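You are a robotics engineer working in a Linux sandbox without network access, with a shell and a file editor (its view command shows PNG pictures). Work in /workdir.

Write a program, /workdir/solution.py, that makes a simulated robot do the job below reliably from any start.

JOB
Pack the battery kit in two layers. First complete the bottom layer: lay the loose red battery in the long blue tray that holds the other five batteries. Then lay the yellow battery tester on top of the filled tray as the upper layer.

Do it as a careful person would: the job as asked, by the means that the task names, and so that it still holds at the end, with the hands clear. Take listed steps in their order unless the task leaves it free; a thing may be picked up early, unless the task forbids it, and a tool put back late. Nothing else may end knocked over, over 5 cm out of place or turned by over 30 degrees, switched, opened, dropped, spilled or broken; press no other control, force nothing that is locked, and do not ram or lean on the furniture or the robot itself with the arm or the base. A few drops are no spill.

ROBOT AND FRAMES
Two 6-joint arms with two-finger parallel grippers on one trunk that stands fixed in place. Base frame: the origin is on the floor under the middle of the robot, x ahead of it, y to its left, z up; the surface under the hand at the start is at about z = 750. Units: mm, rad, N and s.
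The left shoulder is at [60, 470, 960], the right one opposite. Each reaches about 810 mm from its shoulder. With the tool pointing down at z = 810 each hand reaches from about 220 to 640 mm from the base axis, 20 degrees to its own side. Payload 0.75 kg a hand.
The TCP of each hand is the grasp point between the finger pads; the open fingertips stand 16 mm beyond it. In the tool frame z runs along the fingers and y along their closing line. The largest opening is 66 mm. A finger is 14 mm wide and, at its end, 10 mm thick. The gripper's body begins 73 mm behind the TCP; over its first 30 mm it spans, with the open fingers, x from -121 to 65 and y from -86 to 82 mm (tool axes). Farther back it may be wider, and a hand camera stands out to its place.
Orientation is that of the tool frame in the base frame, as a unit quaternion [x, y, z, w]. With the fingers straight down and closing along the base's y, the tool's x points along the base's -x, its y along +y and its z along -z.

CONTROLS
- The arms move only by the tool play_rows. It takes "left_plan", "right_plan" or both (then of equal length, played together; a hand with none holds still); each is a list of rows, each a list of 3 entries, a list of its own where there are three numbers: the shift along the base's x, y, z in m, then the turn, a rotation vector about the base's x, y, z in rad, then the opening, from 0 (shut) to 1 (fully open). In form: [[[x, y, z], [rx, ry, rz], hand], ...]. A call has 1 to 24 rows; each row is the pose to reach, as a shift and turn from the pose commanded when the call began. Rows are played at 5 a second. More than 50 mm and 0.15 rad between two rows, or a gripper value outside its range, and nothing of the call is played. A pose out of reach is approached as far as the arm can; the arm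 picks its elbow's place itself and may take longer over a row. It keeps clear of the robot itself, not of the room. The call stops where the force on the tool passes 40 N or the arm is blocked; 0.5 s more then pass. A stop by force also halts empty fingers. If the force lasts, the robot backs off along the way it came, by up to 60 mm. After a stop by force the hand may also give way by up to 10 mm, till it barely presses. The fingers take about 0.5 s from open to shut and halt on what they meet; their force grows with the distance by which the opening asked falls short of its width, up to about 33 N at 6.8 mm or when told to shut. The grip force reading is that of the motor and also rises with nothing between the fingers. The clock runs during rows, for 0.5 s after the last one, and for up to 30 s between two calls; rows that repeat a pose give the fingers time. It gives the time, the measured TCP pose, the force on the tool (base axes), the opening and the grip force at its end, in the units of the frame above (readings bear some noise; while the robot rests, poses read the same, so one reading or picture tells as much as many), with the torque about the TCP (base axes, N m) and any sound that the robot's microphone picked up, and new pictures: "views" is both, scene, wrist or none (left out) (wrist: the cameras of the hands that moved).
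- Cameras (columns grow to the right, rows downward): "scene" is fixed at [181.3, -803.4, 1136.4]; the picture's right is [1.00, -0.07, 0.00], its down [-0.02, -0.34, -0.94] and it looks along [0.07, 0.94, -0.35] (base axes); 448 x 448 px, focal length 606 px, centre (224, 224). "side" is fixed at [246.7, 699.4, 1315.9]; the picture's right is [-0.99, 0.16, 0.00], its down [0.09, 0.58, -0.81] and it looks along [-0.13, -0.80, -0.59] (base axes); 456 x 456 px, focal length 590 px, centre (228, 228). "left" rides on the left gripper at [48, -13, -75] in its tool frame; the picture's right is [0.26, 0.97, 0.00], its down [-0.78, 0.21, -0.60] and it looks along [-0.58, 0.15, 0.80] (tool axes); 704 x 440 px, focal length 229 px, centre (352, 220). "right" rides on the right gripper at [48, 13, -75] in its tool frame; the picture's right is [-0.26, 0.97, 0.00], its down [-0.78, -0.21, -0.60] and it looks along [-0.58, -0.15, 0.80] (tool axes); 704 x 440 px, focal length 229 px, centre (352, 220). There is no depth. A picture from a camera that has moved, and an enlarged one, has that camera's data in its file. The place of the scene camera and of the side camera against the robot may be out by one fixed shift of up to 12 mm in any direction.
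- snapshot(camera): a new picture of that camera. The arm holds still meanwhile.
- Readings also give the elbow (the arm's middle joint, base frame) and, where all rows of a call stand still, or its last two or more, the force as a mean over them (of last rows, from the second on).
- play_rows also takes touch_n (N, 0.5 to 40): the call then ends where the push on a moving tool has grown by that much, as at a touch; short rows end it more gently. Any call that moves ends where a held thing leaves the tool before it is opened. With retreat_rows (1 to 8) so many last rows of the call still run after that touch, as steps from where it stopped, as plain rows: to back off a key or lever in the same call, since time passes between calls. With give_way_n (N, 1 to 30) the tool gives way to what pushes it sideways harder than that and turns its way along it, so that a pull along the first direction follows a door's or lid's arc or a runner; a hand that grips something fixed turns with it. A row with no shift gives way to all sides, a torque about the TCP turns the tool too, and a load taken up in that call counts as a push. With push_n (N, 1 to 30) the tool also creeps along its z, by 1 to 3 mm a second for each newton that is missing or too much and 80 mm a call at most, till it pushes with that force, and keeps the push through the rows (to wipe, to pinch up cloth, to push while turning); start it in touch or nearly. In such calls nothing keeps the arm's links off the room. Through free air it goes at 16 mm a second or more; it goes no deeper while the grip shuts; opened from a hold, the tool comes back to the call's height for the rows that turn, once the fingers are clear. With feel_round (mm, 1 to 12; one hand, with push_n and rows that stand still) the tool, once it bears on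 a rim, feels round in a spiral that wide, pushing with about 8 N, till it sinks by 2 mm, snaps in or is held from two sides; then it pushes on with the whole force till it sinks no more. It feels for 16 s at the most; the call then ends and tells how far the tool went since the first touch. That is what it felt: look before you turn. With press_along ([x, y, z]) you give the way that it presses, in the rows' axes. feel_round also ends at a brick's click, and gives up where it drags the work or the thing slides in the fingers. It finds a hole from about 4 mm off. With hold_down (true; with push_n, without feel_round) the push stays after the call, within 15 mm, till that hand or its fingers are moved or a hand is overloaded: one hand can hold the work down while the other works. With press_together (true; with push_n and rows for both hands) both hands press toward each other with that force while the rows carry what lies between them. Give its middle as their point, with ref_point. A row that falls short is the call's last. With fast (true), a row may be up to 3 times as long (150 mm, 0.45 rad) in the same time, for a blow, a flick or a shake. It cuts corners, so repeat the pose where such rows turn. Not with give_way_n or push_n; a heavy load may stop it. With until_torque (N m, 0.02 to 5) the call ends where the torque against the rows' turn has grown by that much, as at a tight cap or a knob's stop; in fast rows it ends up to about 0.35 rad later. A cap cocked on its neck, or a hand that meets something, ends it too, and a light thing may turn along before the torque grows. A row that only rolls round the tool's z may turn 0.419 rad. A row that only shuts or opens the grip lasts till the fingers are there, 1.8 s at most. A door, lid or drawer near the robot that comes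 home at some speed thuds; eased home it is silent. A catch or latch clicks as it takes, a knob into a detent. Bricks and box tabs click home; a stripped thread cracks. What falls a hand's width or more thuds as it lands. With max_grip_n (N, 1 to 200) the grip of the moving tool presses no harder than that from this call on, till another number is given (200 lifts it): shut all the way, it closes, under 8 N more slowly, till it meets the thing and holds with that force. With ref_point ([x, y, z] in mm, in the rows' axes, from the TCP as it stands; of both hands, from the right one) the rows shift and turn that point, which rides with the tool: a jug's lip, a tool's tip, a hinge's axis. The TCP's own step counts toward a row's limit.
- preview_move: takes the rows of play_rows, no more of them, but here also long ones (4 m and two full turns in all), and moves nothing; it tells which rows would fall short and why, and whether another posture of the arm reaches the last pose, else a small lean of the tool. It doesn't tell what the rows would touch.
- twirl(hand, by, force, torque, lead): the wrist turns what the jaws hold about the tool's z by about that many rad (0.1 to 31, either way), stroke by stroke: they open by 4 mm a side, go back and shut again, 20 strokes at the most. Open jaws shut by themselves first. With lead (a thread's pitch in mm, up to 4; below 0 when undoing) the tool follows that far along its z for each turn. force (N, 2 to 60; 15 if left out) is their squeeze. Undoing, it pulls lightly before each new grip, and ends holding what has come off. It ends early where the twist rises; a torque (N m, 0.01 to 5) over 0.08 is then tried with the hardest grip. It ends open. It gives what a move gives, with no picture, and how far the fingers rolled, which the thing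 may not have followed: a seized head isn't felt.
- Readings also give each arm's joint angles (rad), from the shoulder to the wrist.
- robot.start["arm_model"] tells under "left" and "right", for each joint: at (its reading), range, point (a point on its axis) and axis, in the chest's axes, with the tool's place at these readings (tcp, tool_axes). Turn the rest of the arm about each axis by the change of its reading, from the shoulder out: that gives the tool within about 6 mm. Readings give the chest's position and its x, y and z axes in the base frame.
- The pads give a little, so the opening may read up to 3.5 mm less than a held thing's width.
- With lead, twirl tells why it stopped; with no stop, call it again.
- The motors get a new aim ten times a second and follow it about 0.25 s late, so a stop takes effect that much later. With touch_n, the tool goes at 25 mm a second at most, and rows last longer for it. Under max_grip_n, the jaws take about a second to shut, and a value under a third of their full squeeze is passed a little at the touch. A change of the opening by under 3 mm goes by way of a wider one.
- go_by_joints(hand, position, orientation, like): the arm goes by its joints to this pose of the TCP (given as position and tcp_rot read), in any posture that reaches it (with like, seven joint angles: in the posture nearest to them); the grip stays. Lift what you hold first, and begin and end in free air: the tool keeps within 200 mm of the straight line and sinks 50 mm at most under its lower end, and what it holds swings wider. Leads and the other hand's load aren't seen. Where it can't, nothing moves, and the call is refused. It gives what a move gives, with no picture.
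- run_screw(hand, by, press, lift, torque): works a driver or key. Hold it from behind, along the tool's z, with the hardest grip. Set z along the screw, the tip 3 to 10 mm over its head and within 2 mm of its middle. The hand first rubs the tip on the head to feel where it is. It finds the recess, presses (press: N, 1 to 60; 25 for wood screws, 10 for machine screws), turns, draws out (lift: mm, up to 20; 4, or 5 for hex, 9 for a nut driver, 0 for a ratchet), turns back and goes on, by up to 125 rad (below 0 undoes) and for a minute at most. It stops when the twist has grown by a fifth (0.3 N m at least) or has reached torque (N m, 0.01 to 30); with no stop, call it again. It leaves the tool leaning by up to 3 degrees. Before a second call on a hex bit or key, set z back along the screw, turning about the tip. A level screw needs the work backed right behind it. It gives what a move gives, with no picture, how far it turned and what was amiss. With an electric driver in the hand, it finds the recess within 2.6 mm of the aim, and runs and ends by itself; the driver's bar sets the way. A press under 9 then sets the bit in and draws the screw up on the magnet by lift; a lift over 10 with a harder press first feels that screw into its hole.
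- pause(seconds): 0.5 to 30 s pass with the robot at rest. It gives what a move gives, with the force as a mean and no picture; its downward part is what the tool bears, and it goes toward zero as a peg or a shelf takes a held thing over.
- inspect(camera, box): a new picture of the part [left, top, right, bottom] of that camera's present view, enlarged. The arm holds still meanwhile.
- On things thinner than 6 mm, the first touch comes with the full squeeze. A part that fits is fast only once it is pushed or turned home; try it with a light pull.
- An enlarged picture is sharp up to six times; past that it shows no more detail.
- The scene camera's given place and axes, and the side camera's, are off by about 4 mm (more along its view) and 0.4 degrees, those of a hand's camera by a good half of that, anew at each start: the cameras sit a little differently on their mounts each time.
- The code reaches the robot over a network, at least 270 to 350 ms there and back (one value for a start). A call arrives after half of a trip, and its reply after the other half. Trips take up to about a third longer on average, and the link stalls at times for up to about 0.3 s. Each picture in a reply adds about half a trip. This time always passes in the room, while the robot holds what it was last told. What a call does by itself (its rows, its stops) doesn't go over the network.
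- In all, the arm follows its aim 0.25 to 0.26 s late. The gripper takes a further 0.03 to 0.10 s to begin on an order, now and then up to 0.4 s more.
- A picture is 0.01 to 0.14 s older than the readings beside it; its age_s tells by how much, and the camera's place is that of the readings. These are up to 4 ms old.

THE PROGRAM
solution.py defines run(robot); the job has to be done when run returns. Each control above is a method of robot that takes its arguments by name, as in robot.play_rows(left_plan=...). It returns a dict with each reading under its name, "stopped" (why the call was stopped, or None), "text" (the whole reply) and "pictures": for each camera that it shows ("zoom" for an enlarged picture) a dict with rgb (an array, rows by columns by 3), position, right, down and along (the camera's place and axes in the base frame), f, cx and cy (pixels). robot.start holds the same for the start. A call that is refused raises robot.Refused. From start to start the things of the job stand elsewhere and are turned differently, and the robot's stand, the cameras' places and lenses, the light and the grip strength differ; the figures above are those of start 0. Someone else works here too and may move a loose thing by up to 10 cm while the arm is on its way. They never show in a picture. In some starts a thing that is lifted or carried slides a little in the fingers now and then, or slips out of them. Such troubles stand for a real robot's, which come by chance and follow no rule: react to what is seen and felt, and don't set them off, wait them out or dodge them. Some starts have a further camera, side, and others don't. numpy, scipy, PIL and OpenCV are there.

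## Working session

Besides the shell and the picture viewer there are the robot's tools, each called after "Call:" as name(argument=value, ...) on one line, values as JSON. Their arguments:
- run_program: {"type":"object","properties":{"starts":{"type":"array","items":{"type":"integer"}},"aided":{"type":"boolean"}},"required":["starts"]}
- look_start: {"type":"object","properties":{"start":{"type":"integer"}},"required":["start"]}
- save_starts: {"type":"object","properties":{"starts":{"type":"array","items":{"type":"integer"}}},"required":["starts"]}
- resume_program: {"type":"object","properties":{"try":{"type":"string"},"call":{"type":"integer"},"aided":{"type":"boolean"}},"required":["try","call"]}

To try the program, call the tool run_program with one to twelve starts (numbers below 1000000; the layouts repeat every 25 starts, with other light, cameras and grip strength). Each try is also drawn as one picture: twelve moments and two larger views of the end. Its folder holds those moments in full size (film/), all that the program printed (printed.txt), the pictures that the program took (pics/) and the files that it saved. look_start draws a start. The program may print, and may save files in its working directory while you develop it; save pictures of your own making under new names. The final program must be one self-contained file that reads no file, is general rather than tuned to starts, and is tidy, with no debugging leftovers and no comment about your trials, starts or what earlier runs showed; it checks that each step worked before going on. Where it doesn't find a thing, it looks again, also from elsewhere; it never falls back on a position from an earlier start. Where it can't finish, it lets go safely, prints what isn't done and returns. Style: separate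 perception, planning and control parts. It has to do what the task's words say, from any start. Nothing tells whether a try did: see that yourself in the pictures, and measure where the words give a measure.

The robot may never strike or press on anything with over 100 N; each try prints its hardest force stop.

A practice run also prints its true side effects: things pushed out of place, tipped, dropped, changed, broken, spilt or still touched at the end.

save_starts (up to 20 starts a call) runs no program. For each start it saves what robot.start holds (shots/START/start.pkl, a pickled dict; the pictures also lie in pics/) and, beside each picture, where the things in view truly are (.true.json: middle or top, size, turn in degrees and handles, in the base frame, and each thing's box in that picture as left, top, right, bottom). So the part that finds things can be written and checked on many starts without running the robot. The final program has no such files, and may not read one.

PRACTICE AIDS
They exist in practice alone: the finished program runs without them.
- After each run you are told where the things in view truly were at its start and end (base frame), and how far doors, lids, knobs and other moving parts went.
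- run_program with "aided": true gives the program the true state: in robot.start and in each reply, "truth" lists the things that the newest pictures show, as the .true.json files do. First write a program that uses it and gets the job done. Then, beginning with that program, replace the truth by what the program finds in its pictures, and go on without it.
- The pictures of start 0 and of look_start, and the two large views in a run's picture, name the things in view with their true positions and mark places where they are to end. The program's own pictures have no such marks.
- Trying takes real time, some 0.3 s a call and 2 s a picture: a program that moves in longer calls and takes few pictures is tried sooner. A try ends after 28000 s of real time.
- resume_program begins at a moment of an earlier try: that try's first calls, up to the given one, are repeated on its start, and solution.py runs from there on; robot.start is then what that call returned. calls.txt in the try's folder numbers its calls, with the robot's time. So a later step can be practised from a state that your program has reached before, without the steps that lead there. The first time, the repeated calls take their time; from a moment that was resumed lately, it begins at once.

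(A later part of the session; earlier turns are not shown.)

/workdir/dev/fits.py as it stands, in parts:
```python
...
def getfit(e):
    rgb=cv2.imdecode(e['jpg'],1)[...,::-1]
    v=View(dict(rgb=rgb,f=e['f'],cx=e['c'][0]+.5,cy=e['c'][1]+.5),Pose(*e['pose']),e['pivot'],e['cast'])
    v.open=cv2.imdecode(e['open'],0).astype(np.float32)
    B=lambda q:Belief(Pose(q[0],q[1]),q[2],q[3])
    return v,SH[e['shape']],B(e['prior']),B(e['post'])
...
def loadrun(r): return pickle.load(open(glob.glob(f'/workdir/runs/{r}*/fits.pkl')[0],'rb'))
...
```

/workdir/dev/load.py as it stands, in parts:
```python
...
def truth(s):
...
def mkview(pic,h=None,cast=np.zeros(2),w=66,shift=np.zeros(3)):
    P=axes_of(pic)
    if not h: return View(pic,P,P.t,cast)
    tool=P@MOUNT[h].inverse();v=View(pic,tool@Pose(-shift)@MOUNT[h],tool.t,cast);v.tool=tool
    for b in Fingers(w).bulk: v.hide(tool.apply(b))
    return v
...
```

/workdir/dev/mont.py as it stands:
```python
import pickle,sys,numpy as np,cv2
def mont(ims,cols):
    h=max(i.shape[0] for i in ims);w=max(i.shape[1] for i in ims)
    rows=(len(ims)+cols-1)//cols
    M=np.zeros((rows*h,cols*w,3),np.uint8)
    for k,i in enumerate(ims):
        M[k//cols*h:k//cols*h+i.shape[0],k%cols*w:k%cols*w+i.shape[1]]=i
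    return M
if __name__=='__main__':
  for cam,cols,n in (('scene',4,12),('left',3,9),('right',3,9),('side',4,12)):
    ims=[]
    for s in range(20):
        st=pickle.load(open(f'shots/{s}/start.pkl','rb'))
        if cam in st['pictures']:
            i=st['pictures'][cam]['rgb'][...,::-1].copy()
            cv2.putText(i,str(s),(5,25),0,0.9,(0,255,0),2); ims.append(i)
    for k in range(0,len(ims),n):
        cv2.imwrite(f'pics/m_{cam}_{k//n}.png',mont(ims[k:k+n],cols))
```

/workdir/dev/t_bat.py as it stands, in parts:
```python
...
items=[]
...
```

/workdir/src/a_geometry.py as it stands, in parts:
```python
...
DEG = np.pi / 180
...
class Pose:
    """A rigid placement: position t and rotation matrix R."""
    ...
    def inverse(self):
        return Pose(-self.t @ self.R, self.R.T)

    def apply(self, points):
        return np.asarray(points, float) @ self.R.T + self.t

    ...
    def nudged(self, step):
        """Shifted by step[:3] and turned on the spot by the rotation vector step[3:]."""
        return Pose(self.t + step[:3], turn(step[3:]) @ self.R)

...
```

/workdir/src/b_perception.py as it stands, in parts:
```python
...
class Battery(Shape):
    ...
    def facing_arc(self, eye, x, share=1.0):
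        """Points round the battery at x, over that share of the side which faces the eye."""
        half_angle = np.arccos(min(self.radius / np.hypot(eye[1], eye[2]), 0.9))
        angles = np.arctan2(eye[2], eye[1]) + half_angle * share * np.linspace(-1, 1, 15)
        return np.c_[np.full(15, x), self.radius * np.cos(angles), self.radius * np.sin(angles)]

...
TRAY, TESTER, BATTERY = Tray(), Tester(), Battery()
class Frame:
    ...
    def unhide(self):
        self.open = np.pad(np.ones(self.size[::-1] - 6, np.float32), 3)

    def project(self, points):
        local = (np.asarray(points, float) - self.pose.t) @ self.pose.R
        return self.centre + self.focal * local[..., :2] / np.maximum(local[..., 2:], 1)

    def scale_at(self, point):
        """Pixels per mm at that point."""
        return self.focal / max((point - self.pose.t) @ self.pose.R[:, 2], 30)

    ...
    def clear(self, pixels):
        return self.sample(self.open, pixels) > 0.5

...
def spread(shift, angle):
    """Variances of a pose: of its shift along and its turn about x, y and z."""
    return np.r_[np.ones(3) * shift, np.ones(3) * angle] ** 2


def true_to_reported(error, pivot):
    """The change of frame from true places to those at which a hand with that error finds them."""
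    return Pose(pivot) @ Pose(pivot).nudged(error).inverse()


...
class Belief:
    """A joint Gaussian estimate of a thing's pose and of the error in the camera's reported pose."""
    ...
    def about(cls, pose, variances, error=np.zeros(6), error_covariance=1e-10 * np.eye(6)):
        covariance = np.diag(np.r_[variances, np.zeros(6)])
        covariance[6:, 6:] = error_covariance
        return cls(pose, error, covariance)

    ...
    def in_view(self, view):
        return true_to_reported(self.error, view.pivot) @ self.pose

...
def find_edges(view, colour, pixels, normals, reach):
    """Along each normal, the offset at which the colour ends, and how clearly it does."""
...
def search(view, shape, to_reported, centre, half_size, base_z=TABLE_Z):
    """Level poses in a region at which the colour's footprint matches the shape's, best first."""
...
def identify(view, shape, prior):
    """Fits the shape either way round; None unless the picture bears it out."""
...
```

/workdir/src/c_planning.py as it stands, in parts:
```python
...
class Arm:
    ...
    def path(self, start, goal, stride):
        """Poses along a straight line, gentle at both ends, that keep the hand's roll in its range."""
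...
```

```bash
cd /workdir; cat runs/006_start0/printed.txt | cut -c1-220; ls runs/006_start0 runs/006_start0/pics | head -80; cat dev/load.py; cat dev/fits.py; cat dev/t_search.py; cat dev/t_plan.py
```

```text
 mv c1 t3.2 r [ 290. -380. 1000.] err [0.1 1.4 1.7] rot [ 0.   0.5 -0.1] F [11.1, 6.7, 5.5] w 66.0 
 mv c2 t7.2 l [ 290.  380. 1000.] err [ 3.2 -2.2  4.2] rot [-0.5  0.2  0.2] F [12.0, -6.3, 2.9] w 66.0 
  fit#0 c3 fingers z1.0 sup 0.91 vis 1.00 str 1.4 t [ 1.  -2.  -1.4] yaw -0.0 tilt [-0.  0.] dz 0.0 w [-0. -0.]
  fit#1 c4 fingers z2.8 sup 0.82 vis 0.89 str 0.7 t [ 0.2 -0.1 -0.2] yaw -0.0 tilt [-0.   0.1] dz 0.0 w [-0. -0.]
  fit#2 c5 fingers z1.0 sup 0.83 vis 1.00 str 1.4 t [-0.4  0.2  2.6] yaw 0.0 tilt [-0. -0.] dz -0.0 w [ 0. -0.]
  fit#3 c6 fingers z2.9 sup 0.80 vis 0.89 str 0.6 t [0.  0.1 0.2] yaw 0.0 tilt [-0. -0.] dz -0.0 w [ 0. -0.]
  fit#4 c8 tray z3.1 sup 0.48 vis 0.43 str 0.4 t [296.6 -61.6 750. ] yaw 26.8 tilt [-0. -0.] dz -0.7 w [ 0.5 -0.6]
  fit#5 c8 tray z3.1 sup 0.49 vis 0.43 str 0.3 t [295.8 -64.  750. ] yaw 26.8 tilt [-0.2 -0.4] dz 0.0 w [ 0.2 -0.5]
 mv c10 t15.5 r [ 420. -300. 1000.] err [-0.5 -4.5 -0.6] rot [ 0.3 -0.3  0.5] F [-13.1, -6.8, -6.4] w 66.0 
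  fit#6 c12 tray z2.8 sup 0.07 vis 1.00 str 0.3 t [ 514.8 -327.5  750. ] yaw -2.7 tilt [-0.  0.] dz 0.1 w [-0.2 -0.5]
  fit#7 c12 tray z2.8 sup 0.27 vis 1.00 str 2.6 t [ 516.6 -324.4  759.1] yaw -1.8 tilt [-19.4  -9.1] dz -3.9 w [1.2 0.5]
 mv c13 t20.2 r [ 290. -380. 1000.] err [2.8 4.  1.2] rot [ 0.   0.1 -0.2] F [11.5, 5.1, 2.8] w 66.0 
 mv c14 t23.2 l [ 420.  300. 1000.] err [-4.3  3.2 -0.4] rot [-0.3 -0.2 -0.2] F [-14.4, 7.1, -5.6] w 66.0 
 mv c16 t26.9 l [ 290.  380. 1000.] err [ 4.4 -3.4  2.4] rot [0.2 0.2 0.2] F [12.2, -5.0, 2.7] w 66.0 
 mv c17 t30.5 r [ 340. -150. 1000.] err [-1.7 -4.2 -0.9] rot [-0.2 -0.3  0.1] F [-10.4, -12.3, -7.7] w 66.0 
  fit#8 c19 tray z2.7 sup 0.68 vis 0.69 str 0.7 t [322.1 -64.9 750. ] yaw 27.5 tilt [-0.  0.] dz -1.4 w [-0.1 -1.9]
  fit#9 c19 tray z2.7 sup 0.68 vis 0.69 str 0.6 t [318.9 -63.  751.2] yaw 27.5 tilt [-0.5  1.3] dz -0.5 w [ 0.2 -1.2]
 mv c20 t35.5 r [ 290. -380. 1000.] err [0.8 4.9 0.8] rot [-0.2 -0.2  0.3] F [10.5, 5.3, 1.3] w 66.0 
 mv c21 t38.9 l [ 340.  150. 1000.] err [-3.2  4.3 -0.2] rot [ 0.3 -0.3  0.1] F [-11.2, 13.8, -6.9] w 66.0 
  fit#10 c23 tray z2.3 sup 0.59 vis 0.51 str 0.4 t [389.3 -27.6 750. ] yaw 25.8 tilt [ 0. -0.] dz -0.4 w [0.1 0.5]
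  fit#11 c23 tray z2.3 sup 0.61 vis 0.49 str 0.4 t [390.5 -29.9 750.2] yaw 26.0 tilt [ 1.2 -1.3] dz -0.1 w [ 0.  -0.4]
  fit#12 c24 tray z3.1 sup 0.58 vis 0.39 str 1.3 t [272.4 -80.8 750. ] yaw 26.0 tilt [ 0. -0.] dz -1.2 w [0.3 1.2]
  fit#13 c24 tray z3.1 sup 0.66 vis 0.39 str 2.5 t [285.4 -89.6 752.6] yaw 45.7 tilt [22.1  4.2] dz -1.1 w [-1.6  1.4]
 mv c25 t44.7 l [ 290.  380. 1000.] err [ 2.3 -4.4 -0.8] rot [-0.1  0.2 -0.3] F [12.8, -6.1, 2.8] w 66.0 
 mv c26 t49.5 r [ 330. -330. 1000.] err [-3.1 -5.   0.9] rot [ 0.4  1.1 -0.6] F [-8.9, -5.5, -3.2] w 66.0 
  fit#14 c28 tray z4.5 sup 0.98 vis 0.78 str 0.5 t [300.5 -61.4 750. ] yaw 27.4 tilt [-0.  0.] dz 0.9 w [ 0.6 -1.6]
 mv c29 t54.8 r [300.5 -61.4 885. ] err [ 0.6 -1.8 -2.5] rot [-0.1 -0.1  0.1] F [-7.8, -15.7, -2.0] w 66.0 
  fit#15 c32 tray z2.1 sup 0.98 vis 0.91 str 0.9 t [309.9 -63.6 750. ] yaw 27.5 tilt [-0.  0.] dz -3.2 w [ 1.4 -1.5]
== survey_tray ->  
== gap [40.   0.  10.7] 95
 mv c35 t65.0 r [ 290. -380. 1000.] err [6.1 5.7 1.5] rot [-0.9  0.5  0.8] F [11.1, 5.0, 2.0] w 66.0 
  fit#16 c37 battery z8.0 sup 0.94 vis 1.00 str 0.9 t [ 370.8 -293.3  757. ] yaw 41.1 tilt [-0.  0.] dz 0.5 w [ 0.9 -2.9]
  fit#17 c37 battery z8.0 sup 0.73 vis 1.00 str 1.0 t [ 362.1 -299.2  757. ] yaw -138.6 tilt [-0.  0.] dz 1.9 w [-0.3 -1.2]
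== choose_grip battery -> ('right', 1.0, 0, 0) 
 mv c38 t70.8 r [ 359.5 -303.7  865.5] err [-7.5 -6.2  1.4] rot [ 0.3  0.6 -0.7] F [-10.2, -6.3, 2.0] w 66.0 
  fit#18 c40 battery z4.5 sup 0.95 vis 1.00 str 1.1 t [ 367.4 -295.8  757. ] yaw 41.3 tilt [-0.1 -0. ] dz 1.4 w [ 0.5 -2.5]
  fit#19 c40 battery z4.5 sup 0.77 vis 1.00 str 0.6 t [ 363.3 -297.8  757. ] yaw -138.5 tilt [-0. -0.] dz 0.8 w [-0.3 -0.7]
== choose_grip battery -> ('right', 1.0, 0, 0) 
 mv c41 t75.4 r [ 359.3 -302.2  821.6] err [5.1 2.5 2.8] rot [ 0.6 -0.5  0. ] F [2.7, -0.4, 6.0] w 32.1 
  fit#20 c42 battery z3.1 sup 0.97 vis 1.00 str 0.6 t [ 364.5 -297.2  757.1] yaw -138.5 tilt [0. 0.] dz 0.2 w [-0.1 -0.8]
 mv c43 t78.7 r [ 359.8 -301.4  792.2] err [-0.3  0.1 -0.5] rot [-0.1 -0.1  0.2] F [3.8, 1.7, 5.0] w 32.1 
  fit#21 c44 battery z2.7 sup 0.73 vis 1.00 str 1.0 t [ 365.7 -296.7  756.9] yaw -138.6 tilt [0.1 0. ] dz 0.9 w [-0.1 -0.9]
 mv c45 t82.6 r [ 361.  -300.8  766.3] err [-0.8 -0.6 -0.2] rot [-0.1 -0.1  0. ] F [-2.2, -0.3, 8.1] w 31.8 T
== lower -> -0.2 31.8
== grasp battery ->  12.7
 mv c47 t87.2 r [ 359.2 -299.6  834.5] err [ -4.8  -5.1 -12.4] rot [-1.2  1.9  0.3] F [-2.3, -0.6, -10.9] w 12.6 
  fit#22 c48 battery z2.3 sup 0.67 vis 0.38 str 1.4 t [-6.7 -0.3 10.2] yaw 0.1 tilt [-5.2 -0. ] dz 0.0 w [-0. -0.]
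  fit#23 c48 battery z2.3 sup 0.66 vis 0.39 str 0.6 t [-6.7 -0.4 10.7] yaw 0.2 tilt [-5.7 -0. ] dz -0.0 w [-0. -0.]
 mv c49 t92.8 r [345.9 -46.  827.3] err [ 6.4 -0.5  6.6] rot [ 1.6  1.2 -0.3] F [-11.4, -16.4, -0.5] w 12.6 
  fit#24 c50 battery z1.0 sup 0.77 vis 0.35 str 1.3 t [-6.7 -0.2  9.7] yaw 0.3 tilt [-4.8 -0. ] dz 0.0 w [-0. -0.]
  fit#25 c50 tray z1.0 sup 0.96 vis 0.69 str 1.5 t [305.8 -66.8 750. ] yaw 27.4 tilt [0. 0.] dz -5.0 w [ 0. -0.]
  fit#26 c51 battery z1.0 sup 0.69 vis 0.34 str 0.5 t [-6.5 -0.1  9.1] yaw 0.3 tilt [-5.1 -0. ] dz 0.0 w [-0. -0.]
  fit#27 c51 battery z1.0 sup 0.72 vis 0.34 str 0.3 t [-6.5 -0.   8.8] yaw 0.3 tilt [-5. -0.] dz 0.0 w [-0. -0.]
  fit#28 c51 tray z1.0 sup 0.98 vis 0.68 str 0.5 t [305.2 -67.3 750. ] yaw 27.3 tilt [0. 0.] dz -5.7 w [-0.3  0.3]
 mv c52 t97.0 r [341.2 -49.9 802.2] err [3.4 1.8 3. ] rot [ 0.3 -0.3  0.2] F [4.7, 4.0, 4.5] w 12.6 
 mv c53 t99.1 r [341.2 -49.9 802.2] err [-1.1 -0.6 -2.8] rot [-0.3  0.2  0.2] F [5.2, 6.6, 3.3] w 12.6 
  fit#29 c54 battery z1.0 sup 0.80 vis 0.35 str 0.4 t [-6.7  0.   9.6] yaw 0.1 tilt [-5.1 -0. ] dz -0.0 w [-0. -0.]
  fit#30 c54 tray z1.0 sup 0.95 vis 0.55 str 0.9 t [304.3 -66.3 749.9] yaw 27.3 tilt [ 0.1 -0. ] dz -5.2 w [-0.4  0.5]
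 mv c55 t102.7 r [340.4 -49.1 776.5] err [0.4 0.1 3.1] rot [ 0.3 -0.3  0.1] F [-0.7, -1.3, 5.2] w 12.6 T
 mv c56 t104.8 r [340.4 -49.1 776.5] err [0.4 0.1 0.6] rot [ 0.  -0.2 -0.1] F [3.5, 4.9, 5.5] w 12.6 T
== lower -> 0.6 12.6
== release ->  22.8
 mv c58 t110.1 r [340.5 -49.4 859.3] err [ -3.4  -3.5 -23.6] rot [-1.9  1.7  0.1] F [-1.6, -1.6, -7.9] w 22.8 
 mv c59 t112.4 r [337.1 -52.9 859.5] err [1.  0.7 0.4] rot [ 0.1  0.1 -0.2] F [-1.2, -0.7, -8.2] w 22.8 
 mv c60 t114.6 r [304.3 -66.3 884.9] err [3.4 4.4 6.7] rot [ 0.3 -0.7  0.1] F [11.9, 17.0, -2.5] w 22.8 
  fit#31 c63 tray z2.1 sup 0.98 vis 0.94 str 2.7 t [309.3 -64.9 750. ] yaw 27.5 tilt [-0.3 -0. ] dz -3.4 w [ 1.  -1.2]
== survey_tray ->  
== gap [50.   0.  10.7] 95
  fit#32 c65 battery z4.5 sup 0.92 vis 1.00 str 1.0 t [333.3 -47.5 766. ] yaw 119.8 tilt [-7.6 -0.5] dz -3.5 w [ 1.  -1.2]
  fit#33 c65 battery z4.5 sup 0.93 vis 1.00 str 0.8 t [333.4 -47.6 765.9] yaw -59.3 tilt [ 4.2 -0.5] dz -3.5 w [ 1.  -1.2]
== packed battery True [29.6 -2.  16.5] -87 [4.2 0.3]
  fit#34 c68 tray z2.1 sup 0.99 vis 0.94 str 0.8 t [309.8 -64.3 750. ] yaw 27.5 tilt [-0.1 -0. ] dz -3.4 w [ 1.2 -1.4]
== survey_tray ->  
== gap [50.   0.  10.7] 95
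 mv c71 t130.1 r [ 290. -380. 1000.] err [ 2.4  2.1 12.4] rot [-2.9  0.2  0.5] F [8.1, 5.4, 0.0] w 65.9 
  fit#35 c74 tester z4.4 sup 0.49 vis 0.73 str 0.8 t [245.  237.8 750. ] yaw 90.9 tilt [-0. -0.] dz 1.7 w [1.4 1.5]
  fit#36 c74 tester z4.4 sup 0.92 vis 0.65 str 0.4 t [247.6 234.8 750. ] yaw -89.3 tilt [0. 0.] dz -0.1 w [0.6 0.9]
== choose_grip tester -> ('left', 0, 0, 4) 
 mv c75 t137.8 l [254.5 236.6 874.4] err [-2.1  3.5  1.9] rot [0.3 0.8 0.4] F [-8.0, 10.6, 1.5] w 66.0 
  fit#37 c77 tester z2.2 sup 0.57 vis 1.00 str 1.0 t [249.5 234.5 750. ] yaw 90.7 tilt [-0.1 -0. ] dz 1.2 w [2.5 0.6]
  fit#38 c77 tester z2.2 sup 0.99 vis 1.00 str 0.2 t [249.3 231.4 750. ] yaw -89.3 tilt [-0.  0.] dz 0.1 w [0.7 0.7]
== choose_grip tester -> ('left', 0, 0, 4) 
 mv c78 t142.4 l [253.3 232.1 829.3] err [ 2.7 -3.1  3.6] rot [-0.8 -0.6 -0.1] F [3.1, -1.9, 6.5] w 66.0 
  fit#39 c79 tester z1.8 sup 0.98 vis 1.00 str 0.2 t [249.1 231.1 750. ] yaw -89.3 tilt [-0.  0.] dz 0.2 w [0.8 0.7]
 mv c80 t145.8 l [249.9 231.1 799.2] err [-0.4 -0.5  0.6] rot [ 0.1 -0.2  0.2] F [2.4, -2.7, 6.7] w 66.0 
  fit#40 c81 tester z1.5 sup 0.97 vis 1.00 str 0.1 t [249.2 231.  750. ] yaw -89.3 tilt [-0. -0.] dz 0.3 w [0.7 0.6]
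 mv c82 t149.7 l [250.  231.  774.2] err [-1.2 -0.4  0.9] rot [ 0.  -0.1  0. ] F [2.3, -2.0, 6.6] w 66.0 T
 mv c83 t151.7 l [250.  231.  774.2] err [-1.9  0.4 -0.4] rot [ 0.2  0.1 -0.3] F [-1.0, -1.5, 7.0] w 66.0 T
== lower -> -0.4 66.0
== grasp tester ->  50.1
 mv c85 t156.4 l [248.  231.7 842.8] err [ -4.2   6.4 -12.2] rot [ 1.7  1.5 -0.1] F [-2.0, 0.7, -11.9] w 50.1 
  fit#41 c86 tester z1.3 sup 0.99 vis 0.84 str 2.2 t [-0.2  0.4 23.1] yaw 179.4 tilt [ 0.7 -2.1] dz 0.0 w [ 0. -0.]
 mv c87 t162.0 l [427.2  36.3 833.9] err [-0.1 -3.4  2.2] rot [-1.3  1.7  0.3] F [-20.1, 22.3, -1.5] w 50.1 
  fit#42 c88 tester z1.0 sup 0.78 vis 0.83 str 1.3 t [-0.4  0.3 23. ] yaw 179.4 tilt [ 0.7 -1.1] dz 0.0 w [0. 0.]
  fit#43 c88 tray z1.0 sup 0.95 vis 0.38 str 0.7 t [304.5 -67.  750. ] yaw 25.1 tilt [0. 0.] dz 1.2 w [0.1 0.9]
 mv c89 t166.3 l [305.1 -66.7 834.3] err [ 2.4  1.1 -0.1] rot [-0.  -0.3 -0. ] F [-12.7, 29.4, -0.2] w 50.1 
  fit#44 c90 tester z1.0 sup 0.82 vis 0.83 str 1.2 t [-0.3  0.1 22.9] yaw 179.4 tilt [ 0.8 -1.1] dz 0.0 w [ 0. -0.]
  fit#45 c90 tray z1.0 sup 1.00 vis 0.14 str 0.1 t [304.6 -67.2 750. ] yaw 25.3 tilt [ 0. -0.] dz 1.0 w [0.3 0.9]
 mv c91 t169.4 l [305.1 -67.  815.1] err [-0.2  2.4  1.5] rot [ 0.2 -0.3 -0.2] F [-13.6, 31.4, 0.2] w 50.1 
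 mv c92 t171.4 l [305.1 -67.  815.1] err [-0.1 -0.1 -0.4] rot [0. 0. 0.] F [-13.4, 31.7, -0.5] w 50.1 
  fit#46 c93 tester z1.0 sup 0.85 vis 0.83 str 1.6 t [-0.3  0.3 23. ] yaw 179.4 tilt [ 0.6 -1.5] dz -0.0 w [0. 0.]
  fit#47 c93 tray z1.0 sup 1.00 vis 0.13 str 0.2 t [304.7 -67.4 750. ] yaw 25.4 tilt [-0.  0.] dz 1.1 w [0.4 0.9]
 mv c94 t175.1 l [305.2 -67.2 790. ] err [-0.5 -2.1  5.6] rot [-0.5 -0.4  0. ] F [4.0, -6.6, 4.1] w 50.1 T
   !! 95  []
 mv c95 t176.7 l [305.2 -67.2 790. ] err [-1.5  0.3  2.9] rot [0.5 0.2 0. ] F [-11.3, 27.0, -0.2] w 50.1 T STOP
== lower -> 5.0 50.1
== release ->  61.8
 mv c98 t182.3 l [302.8 -65.8 859.4] err [ -2.4   1.2 -20.3] rot [1.7 0.7 0. ] F [-1.1, 3.5, -8.1] w 61.8 
 mv c99 t184.6 l [300.4 -64.6 858.9] err [ 1.5 -3.6 11.3] rot [-1.  -0.4 -0. ] F [-7.6, 16.9, -5.5] w 61.8 
   !! 100  []
 mv c100 t186.4 l [304.7 -67.4 885. ] err [ -3.1  -1.1 -20.1] rot [  5.5  -2.  -75.1] F [9.7, -20.7, 4.2] w 61.8  STOP
Starting over: the left hand was stopped on its way.
   !! 101  []
 mv c101 t189.1 l [304.7 -67.4 885. ] err [ -4.    0.8 -25.2] rot [  4.9   0.2 -44.3] F [-7.6, 16.4, -0.7] w 61.8  STOP
Starting over: the left hand was stopped on its way.
 mv c102 t192.6 l [304.7 -67.4 885. ] err [ -1.8   4.9 -18.2] rot [ 2.2  0.3 -0.2] F [-2.1, 5.8, -7.6] w 61.8 
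  fit#48 c105 tray z2.0 sup 0.96 vis 0.84 str 0.8 t [308.3 -64.6 750. ] yaw 25.3 tilt [-0.  0.] dz 0.3 w [0.8 0.1]
== survey_tray ->  
== gap [ 0.   0.  10.7] 90
  fit#49 c107 tester z2.9 sup 0.44 vis 0.95 str 0.6 t [301.6 -66.5 768.6] yaw 27.7 tilt [-5.1 -1.9] dz 0.3 w [0.8 0.1]
  fit#50 c107 tester z2.9 sup 0.95 vis 0.96 str 0.1 t [302.1 -66.2 767.2] yaw -151.4 tilt [-0.3  0.3] dz 0.3 w [0.8 0.1]
== packed tester True [-6.3  1.2 17.2] -177 [-0.4  0.3]
 mv c109 t203.7 l [ 290.  380. 1000.] err [ 2.1 -5.9 21. ] rot [ 0.7 -1.8  0.2] F [10.7, -6.2, 2.2] w 66.0 
The kit is packed.
runs/006_start0:
calls.txt
film
film.png
fits.pkl
pics
printed.txt
solution.py

runs/006_start0/pics:
000_left.json
000_left.png
000_right.json
000_right.png
000_scene.json
000_scene.png
000_side.json
000_side.png
004_right.json
004_right.png
005_zoom.json
005_zoom.png
006_left.json
006_left.png
007_zoom.json
007_zoom.png
008_right.json
008_right.png
009_zoom.json
009_zoom.png
010_left.json
010_left.png
013_right.json
013_right.png
014_zoom.json
014_zoom.png
018_left.json
018_left.png
022_right.json
022_right.png
023_zoom.json
023_zoom.png
027_left.json
027_left.png
028_zoom.json
028_zoom.png
029_zoom.json
029_zoom.png
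033_right.json
033_right.png
035_zoom.json
035_zoom.png
039_right.json
039_right.png
040_zoom.json
040_zoom.png
041_right.json
041_right.png
045_right.json
045_right.png
046_zoom.json
046_zoom.png
049_right.json
049_right.png
050_zoom.json
050_zoom.png
052_zoom.json
052_zoom.png
055_zoom.json
055_zoom.png
060_zoom.json
060_zoom.png
063_right.json
063_right.png
064_right.json
064_right.png
068_right.json
068_right.png
078_right.json
078_right.png
import glob,pickle,json,sys
src=''.join(open(f).read() for f in sorted(glob.glob('/workdir/src/[a-e]_*.py')))
exec(compile(src,'main','exec'),globals())
np.set_printoptions(precision=2,suppress=True,linewidth=170)
from mont import mont
def truth(s):
    th={}
    for f in glob.glob(f'/workdir/shots/{s%25}/pics/*.true.json'):
        for t in json.load(open(f))['things']:
            if 'size' in t and 'centre' in t:
                c=t['centre'];a=np.radians(t['yaw'])
                if t['name']=='battery tray': th['tray']=level(c[0],c[1],750,a)
                if t['name']=='battery tester': th['tester']=level(c[0],c[1],750,a-np.pi/2)
                if t['name']=='rechargeable battery' and c[2]<759: th['battery']=level(c[0],c[1],757,a+np.pi/2)@Pose(-BATTERY.middle)
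    return th
MOUNT={}
for h,s in(('left',-1),('right',1)):
    al=np.array([-.577,-.153*s,.802]);ri=np.array([-.256*s,.9667,0]);MOUNT[h]=Pose((47.7,12.8*s,-75.3),Rotation.from_matrix(np.c_[ri,np.cross(al,ri),al]).as_matrix())
def mkview(pic,h=None,cast=np.zeros(2),w=66,shift=np.zeros(3)):
    P=axes_of(pic)
    if not h: return View(pic,P,P.t,cast)
    tool=P@MOUNT[h].inverse();v=View(pic,tool@Pose(-shift)@MOUNT[h],tool.t,cast);v.tool=tool
    for b in Fingers(w).bulk: v.hide(tool.apply(b))
    return v
def draw(view,shape=None,pose=None,im=None,col=(0,255,0)):
    if im is None:
        im=view.rgb[...,::-1].clip(0,255).astype(np.uint8).copy()
        cs,_=cv2.findContours((view.open>.5).astype(np.uint8),cv2.RETR_LIST,cv2.CHAIN_APPROX_SIMPLE);cv2.drawContours(im,cs,-1,(255,128,0),1)
    if pose is not None:
        P,n,_=outline_samples(view,shape,pose)
        for e in view.project(pose.apply(P)): cv2.circle(im,tuple((e*16).astype(int)),14,col,-1,cv2.LINE_AA,4)
    return im
from load import *
SH=dict(tray=TRAY,tester=TESTER,battery=BATTERY,fingers=Fingers(66))
def getfit(e):
    rgb=cv2.imdecode(e['jpg'],1)[...,::-1]
    v=View(dict(rgb=rgb,f=e['f'],cx=e['c'][0]+.5,cy=e['c'][1]+.5),Pose(*e['pose']),e['pivot'],e['cast'])
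    v.open=cv2.imdecode(e['open'],0).astype(np.float32)
    B=lambda q:Belief(Pose(q[0],q[1]),q[2],q[3])
    return v,SH[e['shape']],B(e['prior']),B(e['post'])
def show(v,sh,b,prior=None,label=''):
    im=draw(v);im=cv2.convertScaleAbs(im,alpha=1.3)
    if prior: draw(v,sh,prior.in_view(v),im,(255,255,0))
    pose=b.in_view(v);P,n,_=outline_samples(v,sh,pose)
    if len(P):
        px=v.project(pose.apply(P));o,c=find_edges(v,sh.colour,px,n,3);tol=2.5*(.4+.04*v.scale_at(pose.t))
        for e,oo,cc in zip(px,o,c): cv2.circle(im,tuple((e*16).astype(int)),20,(0,0,255) if cc<=.25 else (0,255,255) if abs(oo)>tol else (0,255,0),-1,cv2.LINE_AA,4)
    cv2.putText(im,label,(8,24),0,.7,(255,255,255),2);return im
def loadrun(r): return pickle.load(open(glob.glob(f'/workdir/runs/{r}*/fits.pkl')[0],'rb'))
if __name__=='__main__':
    ims=[]
    for a in sys.argv[1:]:
        r,ks=a.split(':');L=loadrun(r)
        for k in ks.split(','):
            v,sh,p,b=getfit(L[int(k)]);ims.append(show(v,sh,b,None,f'{r} #{k}'))
    cv2.imwrite('/workdir/pics/a.png',mont(ims,3 if len(ims)>4 else 2))
from load import *
import time
ims=[]
for s in range(20):
    st=pickle.load(open(f'/workdir/shots/{s}/start.pkl','rb'));T=truth(s)
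    for cam,pic in st['pictures'].items():
        h=cam if cam in MOUNT else None
        cast=mkview(pic,h).colour_cast();v=mkview(pic,h,cast);line=f'{s:2d} {cam:5s} {cast}';im=draw(v)
        for sh in(TRAY,TESTER,BATTERY):
            vis=outline_samples(v,sh,T[sh.name])[2];out=[]
            for p in search(v,sh,Pose(),(400,0),(260,480)):
                b=Belief.about(p,spread((20,20,.5),(.005,.005,.3)),np.zeros(6),np.diag(spread(5,3.5*DEG) if h else spread(8,.4*DEG)))
                r=identify(v,sh,b);d=np.linalg.norm((r.pose if r else p).t-T[sh.name].t)
                if r: out.append(f'[{d:.0f} {wrap(r.pose.yaw-T[sh.name].yaw,np.pi if sh is TRAY else 2*np.pi)/DEG:.0f}d s{r.support:.2f}]');draw(v,sh,r.in_view(v),im)
                else: out.append(f'x{d:.0f}')
            line+=f' | {sh.name} v{vis:.1f} '+' '.join(out)
        print(line);cv2.imwrite(f'/workdir/pics/s_{s}_{cam}.png',im)
from load import *
import time
arms={h:Arm(h) for h in('left','right')};I=lambda p:Pose()
gap=level(42,0,10.7,105*DEG)
for s in range(20):
    T=truth(s);line=f'{s:2d}'
    for sh in(BATTERY,TESTER):
        t=time.time();opts=berths(sh,gap)
        c=[(best_grip(a,sh,T[sh.name],T['tray'],opts,I),h) for h,a in arms.items()];c=[x for x in c if x[0]]
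        if not c: line+=' | NONE';continue
        (cost,g),h=min(c,key=lambda x:x[0][0]);a=arms[h];tool=g.tool_for(T[sh.name]);held=squared(sh,tool.inverse()@T[sh.name])
        _,b=best_berth(a,sh,held,T['tray'],opts,I);pl,tilt=tool_for_laying(a,sh,held,T['tray']@b,I)
        W=np.array([a.wrist_angles(p) for p in a.path(tool.shifted(55*UP),pl.shifted(40*UP),20)])/DEG
        line+=f' | {h[0]} c{cost:.1f} f{g.flip/DEG:.0f} p{g.pitch/DEG:.0f} r{g.roll/DEG:.0f} b({b.t[0]:.0f},{b.t[1]:.0f},{b.yaw/DEG:.0f}) tilt{tilt/DEG:.0f} z{tool.t[2]:.0f},{pl.t[2]:.0f} j5 {abs(W[:,0]).max():.0f} j6 {W[:,1].min():.0f} j7 {W[0,2]:.0f}>{W[-1,2]:.0f} {time.time()-t:.1f}s'
    print(line)
st=pickle.load(open('../shots/0/start.pkl','rb'))
for h,a in arms.items(): print(a.wrist_angles(Pose(st[h+'_position'],Rotation.from_quat(st[h+'_tcp_rot']).as_matrix())),st[h+'_joint angles'])
```

View /workdir/start0/pics/000_scene.png

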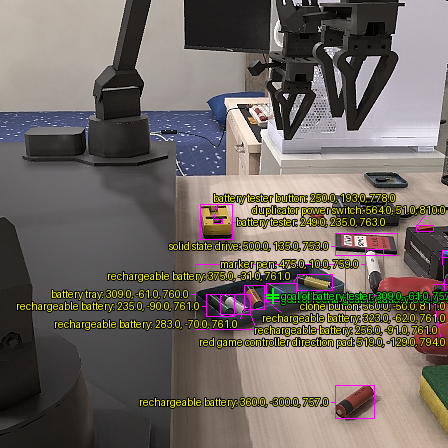

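```bash
cd /workdir/dev; cat t_bat.py; python3 - <<'E'
import json,glob
for s in (0,1,2,7):
    seen=set()
    for f in glob.glob(f'/workdir/shots/{s}/pics/*.true.json'):
        for t in json.load(open(f))['things']:
            if 'batter' in t['name'] and 'size' in t:
                k=(t['name'],tuple(t['centre']))
                if k not in seen: seen.add(k);print(s,{a:b for a,b in t.items() if a!='box'})
E
python3 - <<'E'
import sys;sys.path.insert(0,'/workdir/dev')
from fits import *
L=loadrun('006');ims=[]
for k in (17,19,21,22,29,33):
    v,sh,p,b=getfit(L[k]);im=v.rgb[...,::-1].clip(0,255).astype(np.uint8).copy()
    if k==29: im=cv2.resize(im[120:340,200:500],None,fx=2.3,fy=2.3,interpolation=cv2.INTER_CUBIC)
    ims.append(cv2.convertScaleAbs(im,alpha=1.4))
cv2.imwrite('/workdir/pics/a.png',mont(ims,3))
E
```

```text
from load import *
mounts=pickle.load(open('mounts.pkl','rb'))
items=[]
for s in(9,12):
    for tag,h,r,last in pickle.load(open(f'../runs/004_start{s}/log.pkl','rb')):
        if tag in('bat','batf','touch') and last[h+'_grip_width']>30: items.append((s,tag,r['pictures']['zoom'],last[h+'_grip_width']))
log=pickle.load(open('../runs/003_start5/log.pkl','rb'))
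for k,w in((7,66),(9,40)): items.append((5,'z',log[k][1]['pictures']['zoom'],w))
def cost(v,b):
    P,n,_=outline_samples(v,BATTERY,b.in_view(v));px=v.project(b.in_view(v).apply(P));o,c=find_edges(v,'red',px,n,3);return np.mean(np.minimum(abs(o),1.5))
views=[(s,tag,mkview(pic,'right',w=w,shift=mounts[(s,'right')])) for s,tag,pic,w in items]
for r,L,cap in eval(sys.argv[1]):
    BATTERY.radius,BATTERY.sleeve,BATTERY.cap=r,L,cap;C=[];ims=[];print(r,L,cap);ls=None
    for s,tag,v in views:
        T=truth(s)['battery']
        if s!=ls:
            c=search(v,BATTERY,Pose(),T.t[:2],(60,60))
            b=Belief.about(c[0],spread((20,20,.5),(.005,.005,.3)),np.zeros(6),np.diag(spread(8,3.5*DEG)));b2=identify(v,BATTERY,b)
        else: b2=fit(v,BATTERY,Belief.about(b2.pose,spread((20,20,.5),(.005,.005,.3)),b2.error,np.diag(spread(8,(3*DEG,5*DEG,.01)))),5)
        ls=s
        q=v.tool.inverse()@b2.in_view(v);C.append((s,cost(v,b2)));ims.append(draw(v,BATTERY,b2.in_view(v)))
        if len(sys.argv)>2 or tag=='touch': print('  ',s,tag,f'tcpz {v.tool.t[2]:.1f} bat read {b2.in_view(v).t} in tool {q.t} axis {q.R[:,0]} sup {b2.support:.2f} cost {C[-1][1]:.2f} tilt {b2.in_view(v).R[2,0]/DEG:.1f}')
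    C=np.array(C);print('mean cost',[round(C[C[:,0]==s,1].mean(),2) for s in(9,12,5)])
cv2.imwrite('../pics/a.png',mont([i[:,130:574] for i in ims[4:6]+ims[8:10]+ims[-6:-4]+ims[-3:-1]],4))
0 {'name': 'rechargeable battery', 'centre': [360.0, -300.0, 757.0], 'size': [14.0, 50.0, 14.0], 'yaw': 130.0, 'tilt': 0, 'foot_top_z': [750.0, 764.0]}Traceback (most recent call last):
  File "<stdin>", line 7, in <module>
KeyError: 'centre'
```

View /workdir/pics/a.png

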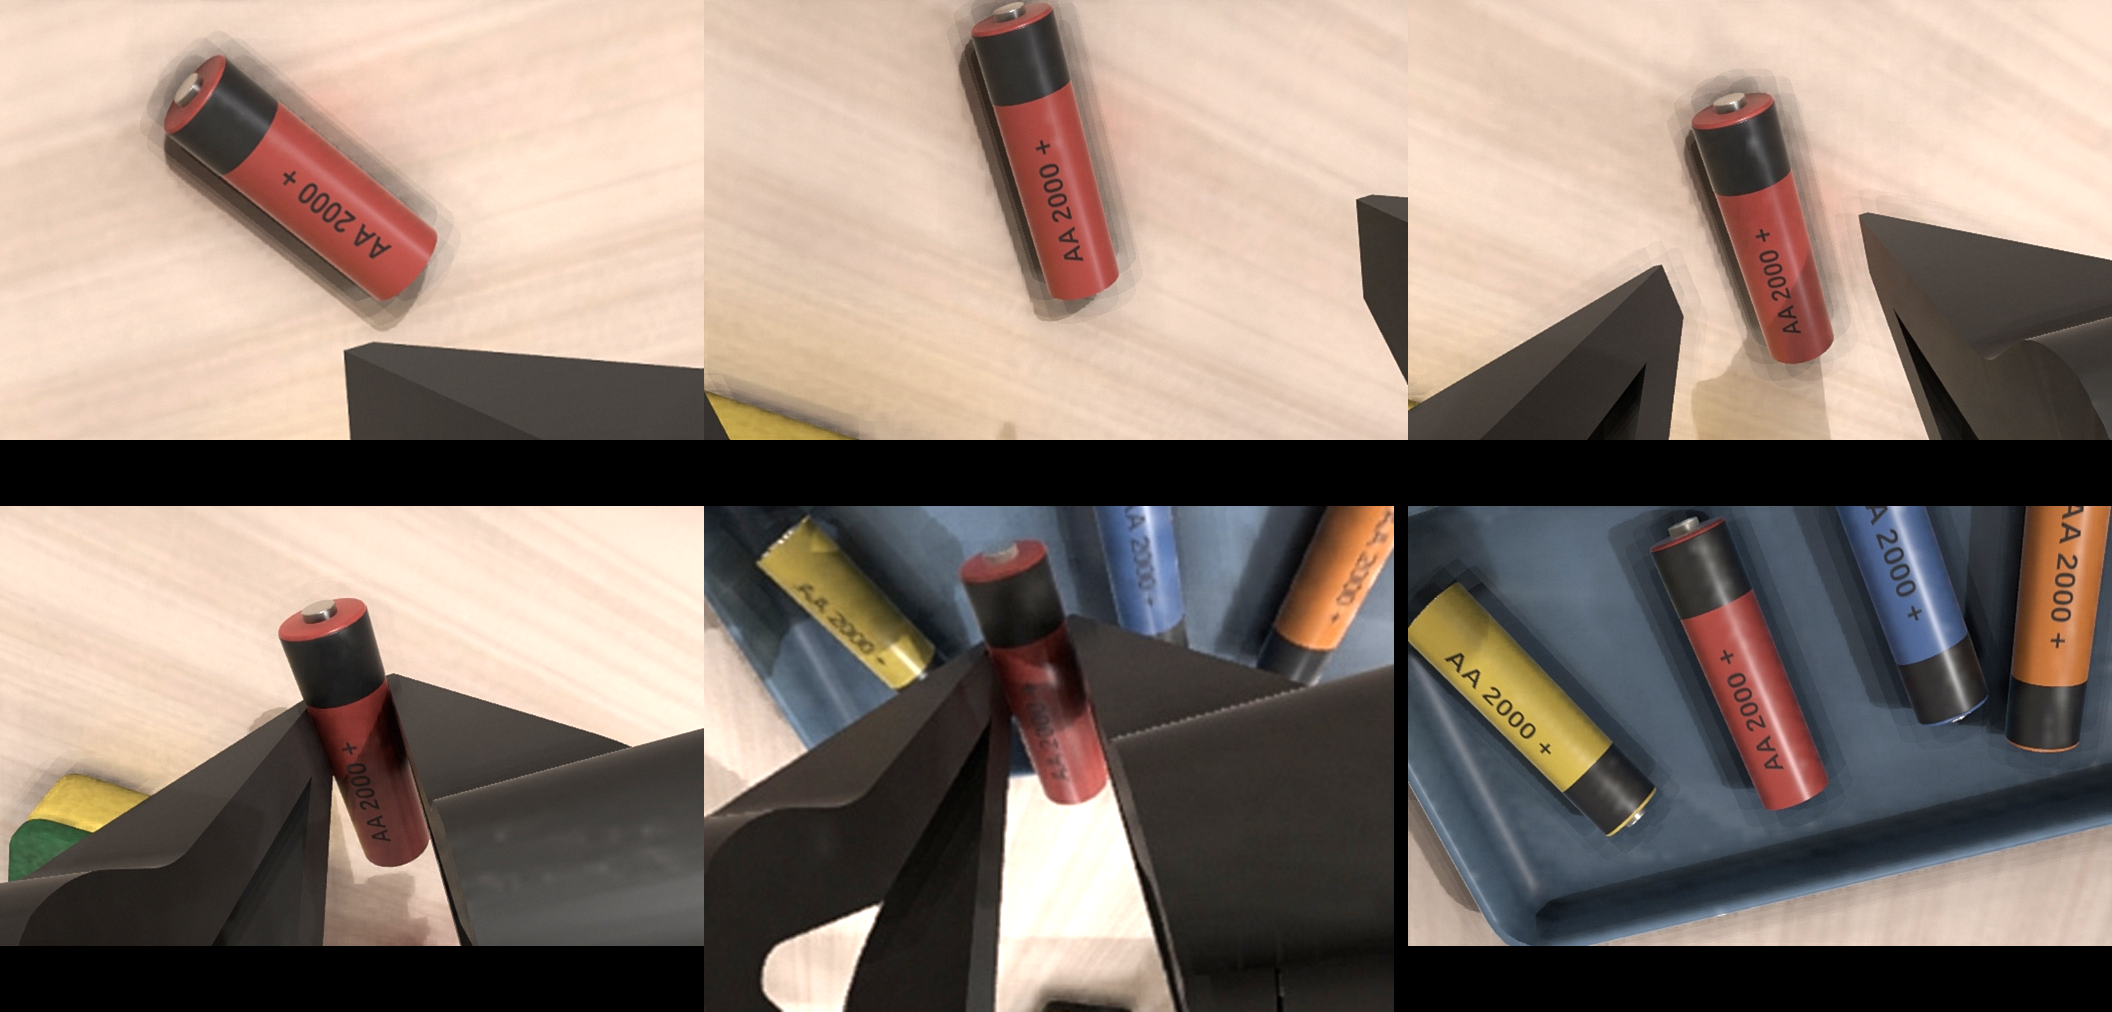

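```bash
cd /workdir/dev; cat > t_bat2.py <<'E'
from fits import *
from scipy.optimize import least_squares
L=loadrun('006');items=[]
for k in (17,19,20,21,33):
    v,sh,p,b=getfit(L[k]);items.append((f'6#{k}',v,b.in_view(v)))
v,sh,p,b=getfit(L[22]);v.unhide();items.append(('6#22',v,b.in_view(v)))
mounts=pickle.load(open('mounts.pkl','rb'))
for s in(9,12):
    for tag,h,r,last in pickle.load(open(f'../runs/004_start{s}/log.pkl','rb')):
        if tag in('bat','batf','touch') and last[h+'_grip_width']>30:
            v=mkview(r['pictures']['zoom'],'right',w=last[h+'_grip_width'],shift=mounts[(s,'right')]);T=truth(s)['battery']
            c=search(v,BATTERY,Pose(),T.t[:2],(60,60))
            if not c: continue
            b=identify(v,BATTERY,Belief.about(c[0],spread((20,20,.5),(.005,.005,.3)),np.zeros(6),np.diag(spread(8,3.5*DEG))))
            if b: items.append((f'{s}{tag}',v,b.in_view(v)))
def model(eye,hs,pf,rf,rm,hm):
    B=BATTERY;B.radius=7.0
    minus,band=(B.facing_arc(eye,x) for x in(-hs,hs))
    out=[];
    def side(k): return np.linspace(minus[k],band[k],12)[1:-1]
    m=minus[2:-2]*(1,rm/7,rm/7)-(hm,0,0) if eye[0]<-hs else minus[2:-2]
    parts=[side(0),side(-1),band[2:-2],m]
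    if eye[0]>pf+20:
        a=np.arctan2(eye[2],eye[1])+np.linspace(-1.9,1.9,15);parts.append(np.c_[np.full(15,pf),rf*np.cos(a),rf*np.sin(a)])
    return parts
def meas(v,pose,q):
    eye=pose.inverse().apply(v.pose.t);E=[]
    for i,P in enumerate(model(eye,*q)):
        px=v.project(pose.apply(P));t=np.gradient(px,axis=0);n=t[:,::-1]*(1,-1);n/=np.linalg.norm(n,axis=1,keepdims=True)
        c=v.project(pose.apply((q[1] if i==4 else 0,0,0)))
        n*=np.sign(((px-c)*n).sum(1).sum()) if i!=2 else np.sign((n@(v.project(pose.apply((30,0,0)))-c)).sum())
        o,cl=find_edges(v,'red',px,n,8);E.append((px+o[:,None]*n,n,(cl>.25)&v.clear(px)))
    return eye,E
q=np.array([18.85,30.5,6.8,5.6,.5]);poses=[p for _,_,p in items]
for it in range(4):
    M=[meas(v,p,q) for (_,v,_),p in zip(items,poses)]
    def one(i,q,d):
        v=items[i][1];p=poses[i]@Pose().nudged(np.r_[d[:3],0,d[3:]]);eye,E=M[i]
        return [((v.project(p.apply(P))-e)*n).sum(1)*w/v.scale_at(p.t) for P,(e,n,w) in zip(model(eye,*q),E)]
    def res(x): return np.concatenate([np.concatenate(one(i,x[:5],x[5+5*i:10+5*i])) for i in range(len(items))]+[.02*(x[3:5]-(5.6,.5))])
    x=least_squares(res,np.r_[q,np.zeros(5*len(items))],loss='cauchy',f_scale=.1,max_nfev=15).x;q=x[:5];print(q)
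    if it==3:
        for i,(n,v,_) in enumerate(items): print(n,'eye',M[i][0].round(0),'tilt',round(np.degrees(poses[i].R[2,0]),1),'t',poses[i].t,[round(float(np.median(abs(r))),2) for r in one(i,q,x[5+5*i:10+5*i])])
    poses=[p@Pose().nudged(np.r_[x[5+5*i:8+5*i],0,x[8+5*i:10+5*i]]) for i,p in enumerate(poses)]
v,sh,p,b=getfit(L[33]);T=true_to_reported(b.error,v.pivot).inverse()@poses[4];print('in tray',T.t,np.degrees(T.R[2,0]))
E
time python3 t_bat2.py
```

```text
[18.53 30.13  6.97  5.66  0.51]Traceback (most recent call last):
  File "/workdir/dev/t_bat2.py", line 41, in <module>
    x=least_squares(res,np.r_[q,np.zeros(5*len(items))],loss='cauchy',f_scale=.1,max_nfev=15).x;q=x[:5];print(q)
      ~~~~~~~~~~~~~^^^^^^^^^^^^^^^^^^^^^^^^^^^^^^^^^^^^^^^^^^^^^^^^^^^^^^^^^^^^^^^^^^^^^^^^^^
    return func(*args, **kwargs)
    result = trf(vector_fun.fun, vector_fun.jac, x0, f0, J0, lb, ub, ftol, xtol,
                 gtol, max_nfev, x_scale, loss_function, tr_solver,
                 tr_options.copy(), verbose, callback=callback_wrapped)
    return trf_no_bounds(
        fun, jac, x0, f0, J0, ftol, xtol, gtol, max_nfev, x_scale,
        loss_function, tr_solver, tr_options, verbose, callback=callback)
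    cost_new = loss_function(f_new, cost_only=True)
    loss(z, rho, cost_only=cost_only)
    ~~~~^^^^^^^^^^^^^^^^^^^^^^^^^^^^^
    rho[0] = np.log1p(z)
    ~~~^^^
ValueError: could not broadcast input array from shape (1034,) into shape (1049,)

real	0m26.739s
user	0m26.694s
sys	0m0.828s
```

```bash
cd /workdir/dev; sed -i 's/if eye\[0\]>pf+20:/if eye[0]>50:/; s/if eye\[0\]<-hs else/if eye[0]<-19 else/' t_bat2.py; time python3 t_bat2.py
```

```text
[18.5  30.06  6.96  5.67  0.51]
[18.51 30.    6.99  6.02  0.3 ]
[18.83 30.46  7.04  7.26  0.41]
[19.08 30.91  7.15  7.26  0.12]
6#17 eye [137. -30. 316.] tilt 2.7 t [ 357.49 -297.81  752.28] [0.02, 0.02, 0.01, 0.02, 0.02]
6#19 eye [ 67. -13. 187.] tilt 1.4 t [ 362.67 -296.79  753.46] [0.01, 0.04, 0.02, 0.03, 0.02]
6#20 eye [ 52. -13. 143.] tilt 0.9 t [ 364.39 -296.6   753.92] [0.01, 0.02, 0.02, 0.05, 0.02]
6#21 eye [ 59. -15. 109.] tilt 1.5 t [ 365.57 -296.42  754.54] [0.01, 0.02, 0.04, 0.03, 0.05]
6#33 eye [ 69. -52. 192.] tilt 6.9 t [331.12 -48.93 765.46] [0.28, 0.15, 0.11, 0.03, 0.04]
6#22 eye [ 59. -14.  80.] tilt -3.1 t [-7.22 -0.21  9.71] [0.17, 0.3, 0.06, 0.03, 0.04]
9bat eye [ 65. -18. 225.] tilt 1.3 t [ 275.06 -300.48  752.05] [0.14, 0.02, 0.04, 0.06, 0.0]
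9bat eye [ 57. -15. 175.] tilt -1.5 t [ 272.65 -297.94  750.49] [0.03, 0.03, 0.02, 0.04, 0.06]
9batf eye [ 55. -13. 136.] tilt -2.5 t [ 270.69 -296.42  750.39] [0.04, 0.02, 0.03, 0.03, 0.05]
9batf eye [ 57. -14. 134.] tilt -2.0 t [ 270.66 -296.53  750.79] [0.03, 0.03, 0.03, 0.03, 0.03]
9bat eye [ 60. -12. 108.] tilt -1.1 t [ 268.96 -296.28  751.71] [0.06, 0.05, 0.04, 0.0, 0.07]
12bat eye [-50.  14. 215.] tilt -2.8 t [ 348.6  -347.39  754.14] [0.04, 0.03, 0.01, 0.09]
12bat eye [-43.  12. 165.] tilt -0.9 t [ 348.05 -346.4   753.77] [0.02, 0.02, 0.04, 0.1]
12batf eye [-42.  12. 126.] tilt -0.2 t [ 347.76 -345.85  754.05] [0.01, 0.02, 0.03, 0.04]
12batf eye [-42.  13. 125.] tilt 0.1 t [ 347.56 -345.76  753.91] [0.02, 0.03, 0.03, 0.03]
12bat eye [-40.  13. 104.] tilt 1.4 t [ 347.62 -345.07  753.6 ] [0.03, 0.13, 0.03, 0.01]
12bat eye [-41.  14.  98.] tilt 1.2 t [ 347.77 -345.07  753.87] [0.06, 0.07, 0.1, 0.06]
12bat eye [-40.  13.  94.] tilt 2.9 t [ 347.38 -343.87  751.87] [0.01, 0.06, 0.0, 0.02]
12bat eye [-40.  13.  91.] tilt 3.0 t [ 348.11 -344.12  752.  ] [0.09, 0.04, 0.0, 0.02]
12bat eye [-45.  13.  88.] tilt -0.4 t [ 348.43 -344.84  751.47] [0.2, 0.03, 0.0, 0.01]
12touch eye [-45.  13.  88.] tilt -0.4 t [ 348.37 -344.89  751.74] [0.2, 0.06, 0.0, 0.02]
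in tray [334.35 -44.1  755.64] 2.1324852079249093
real	1m20.454s
user	1m24.480s
sys	0m0.659s
```

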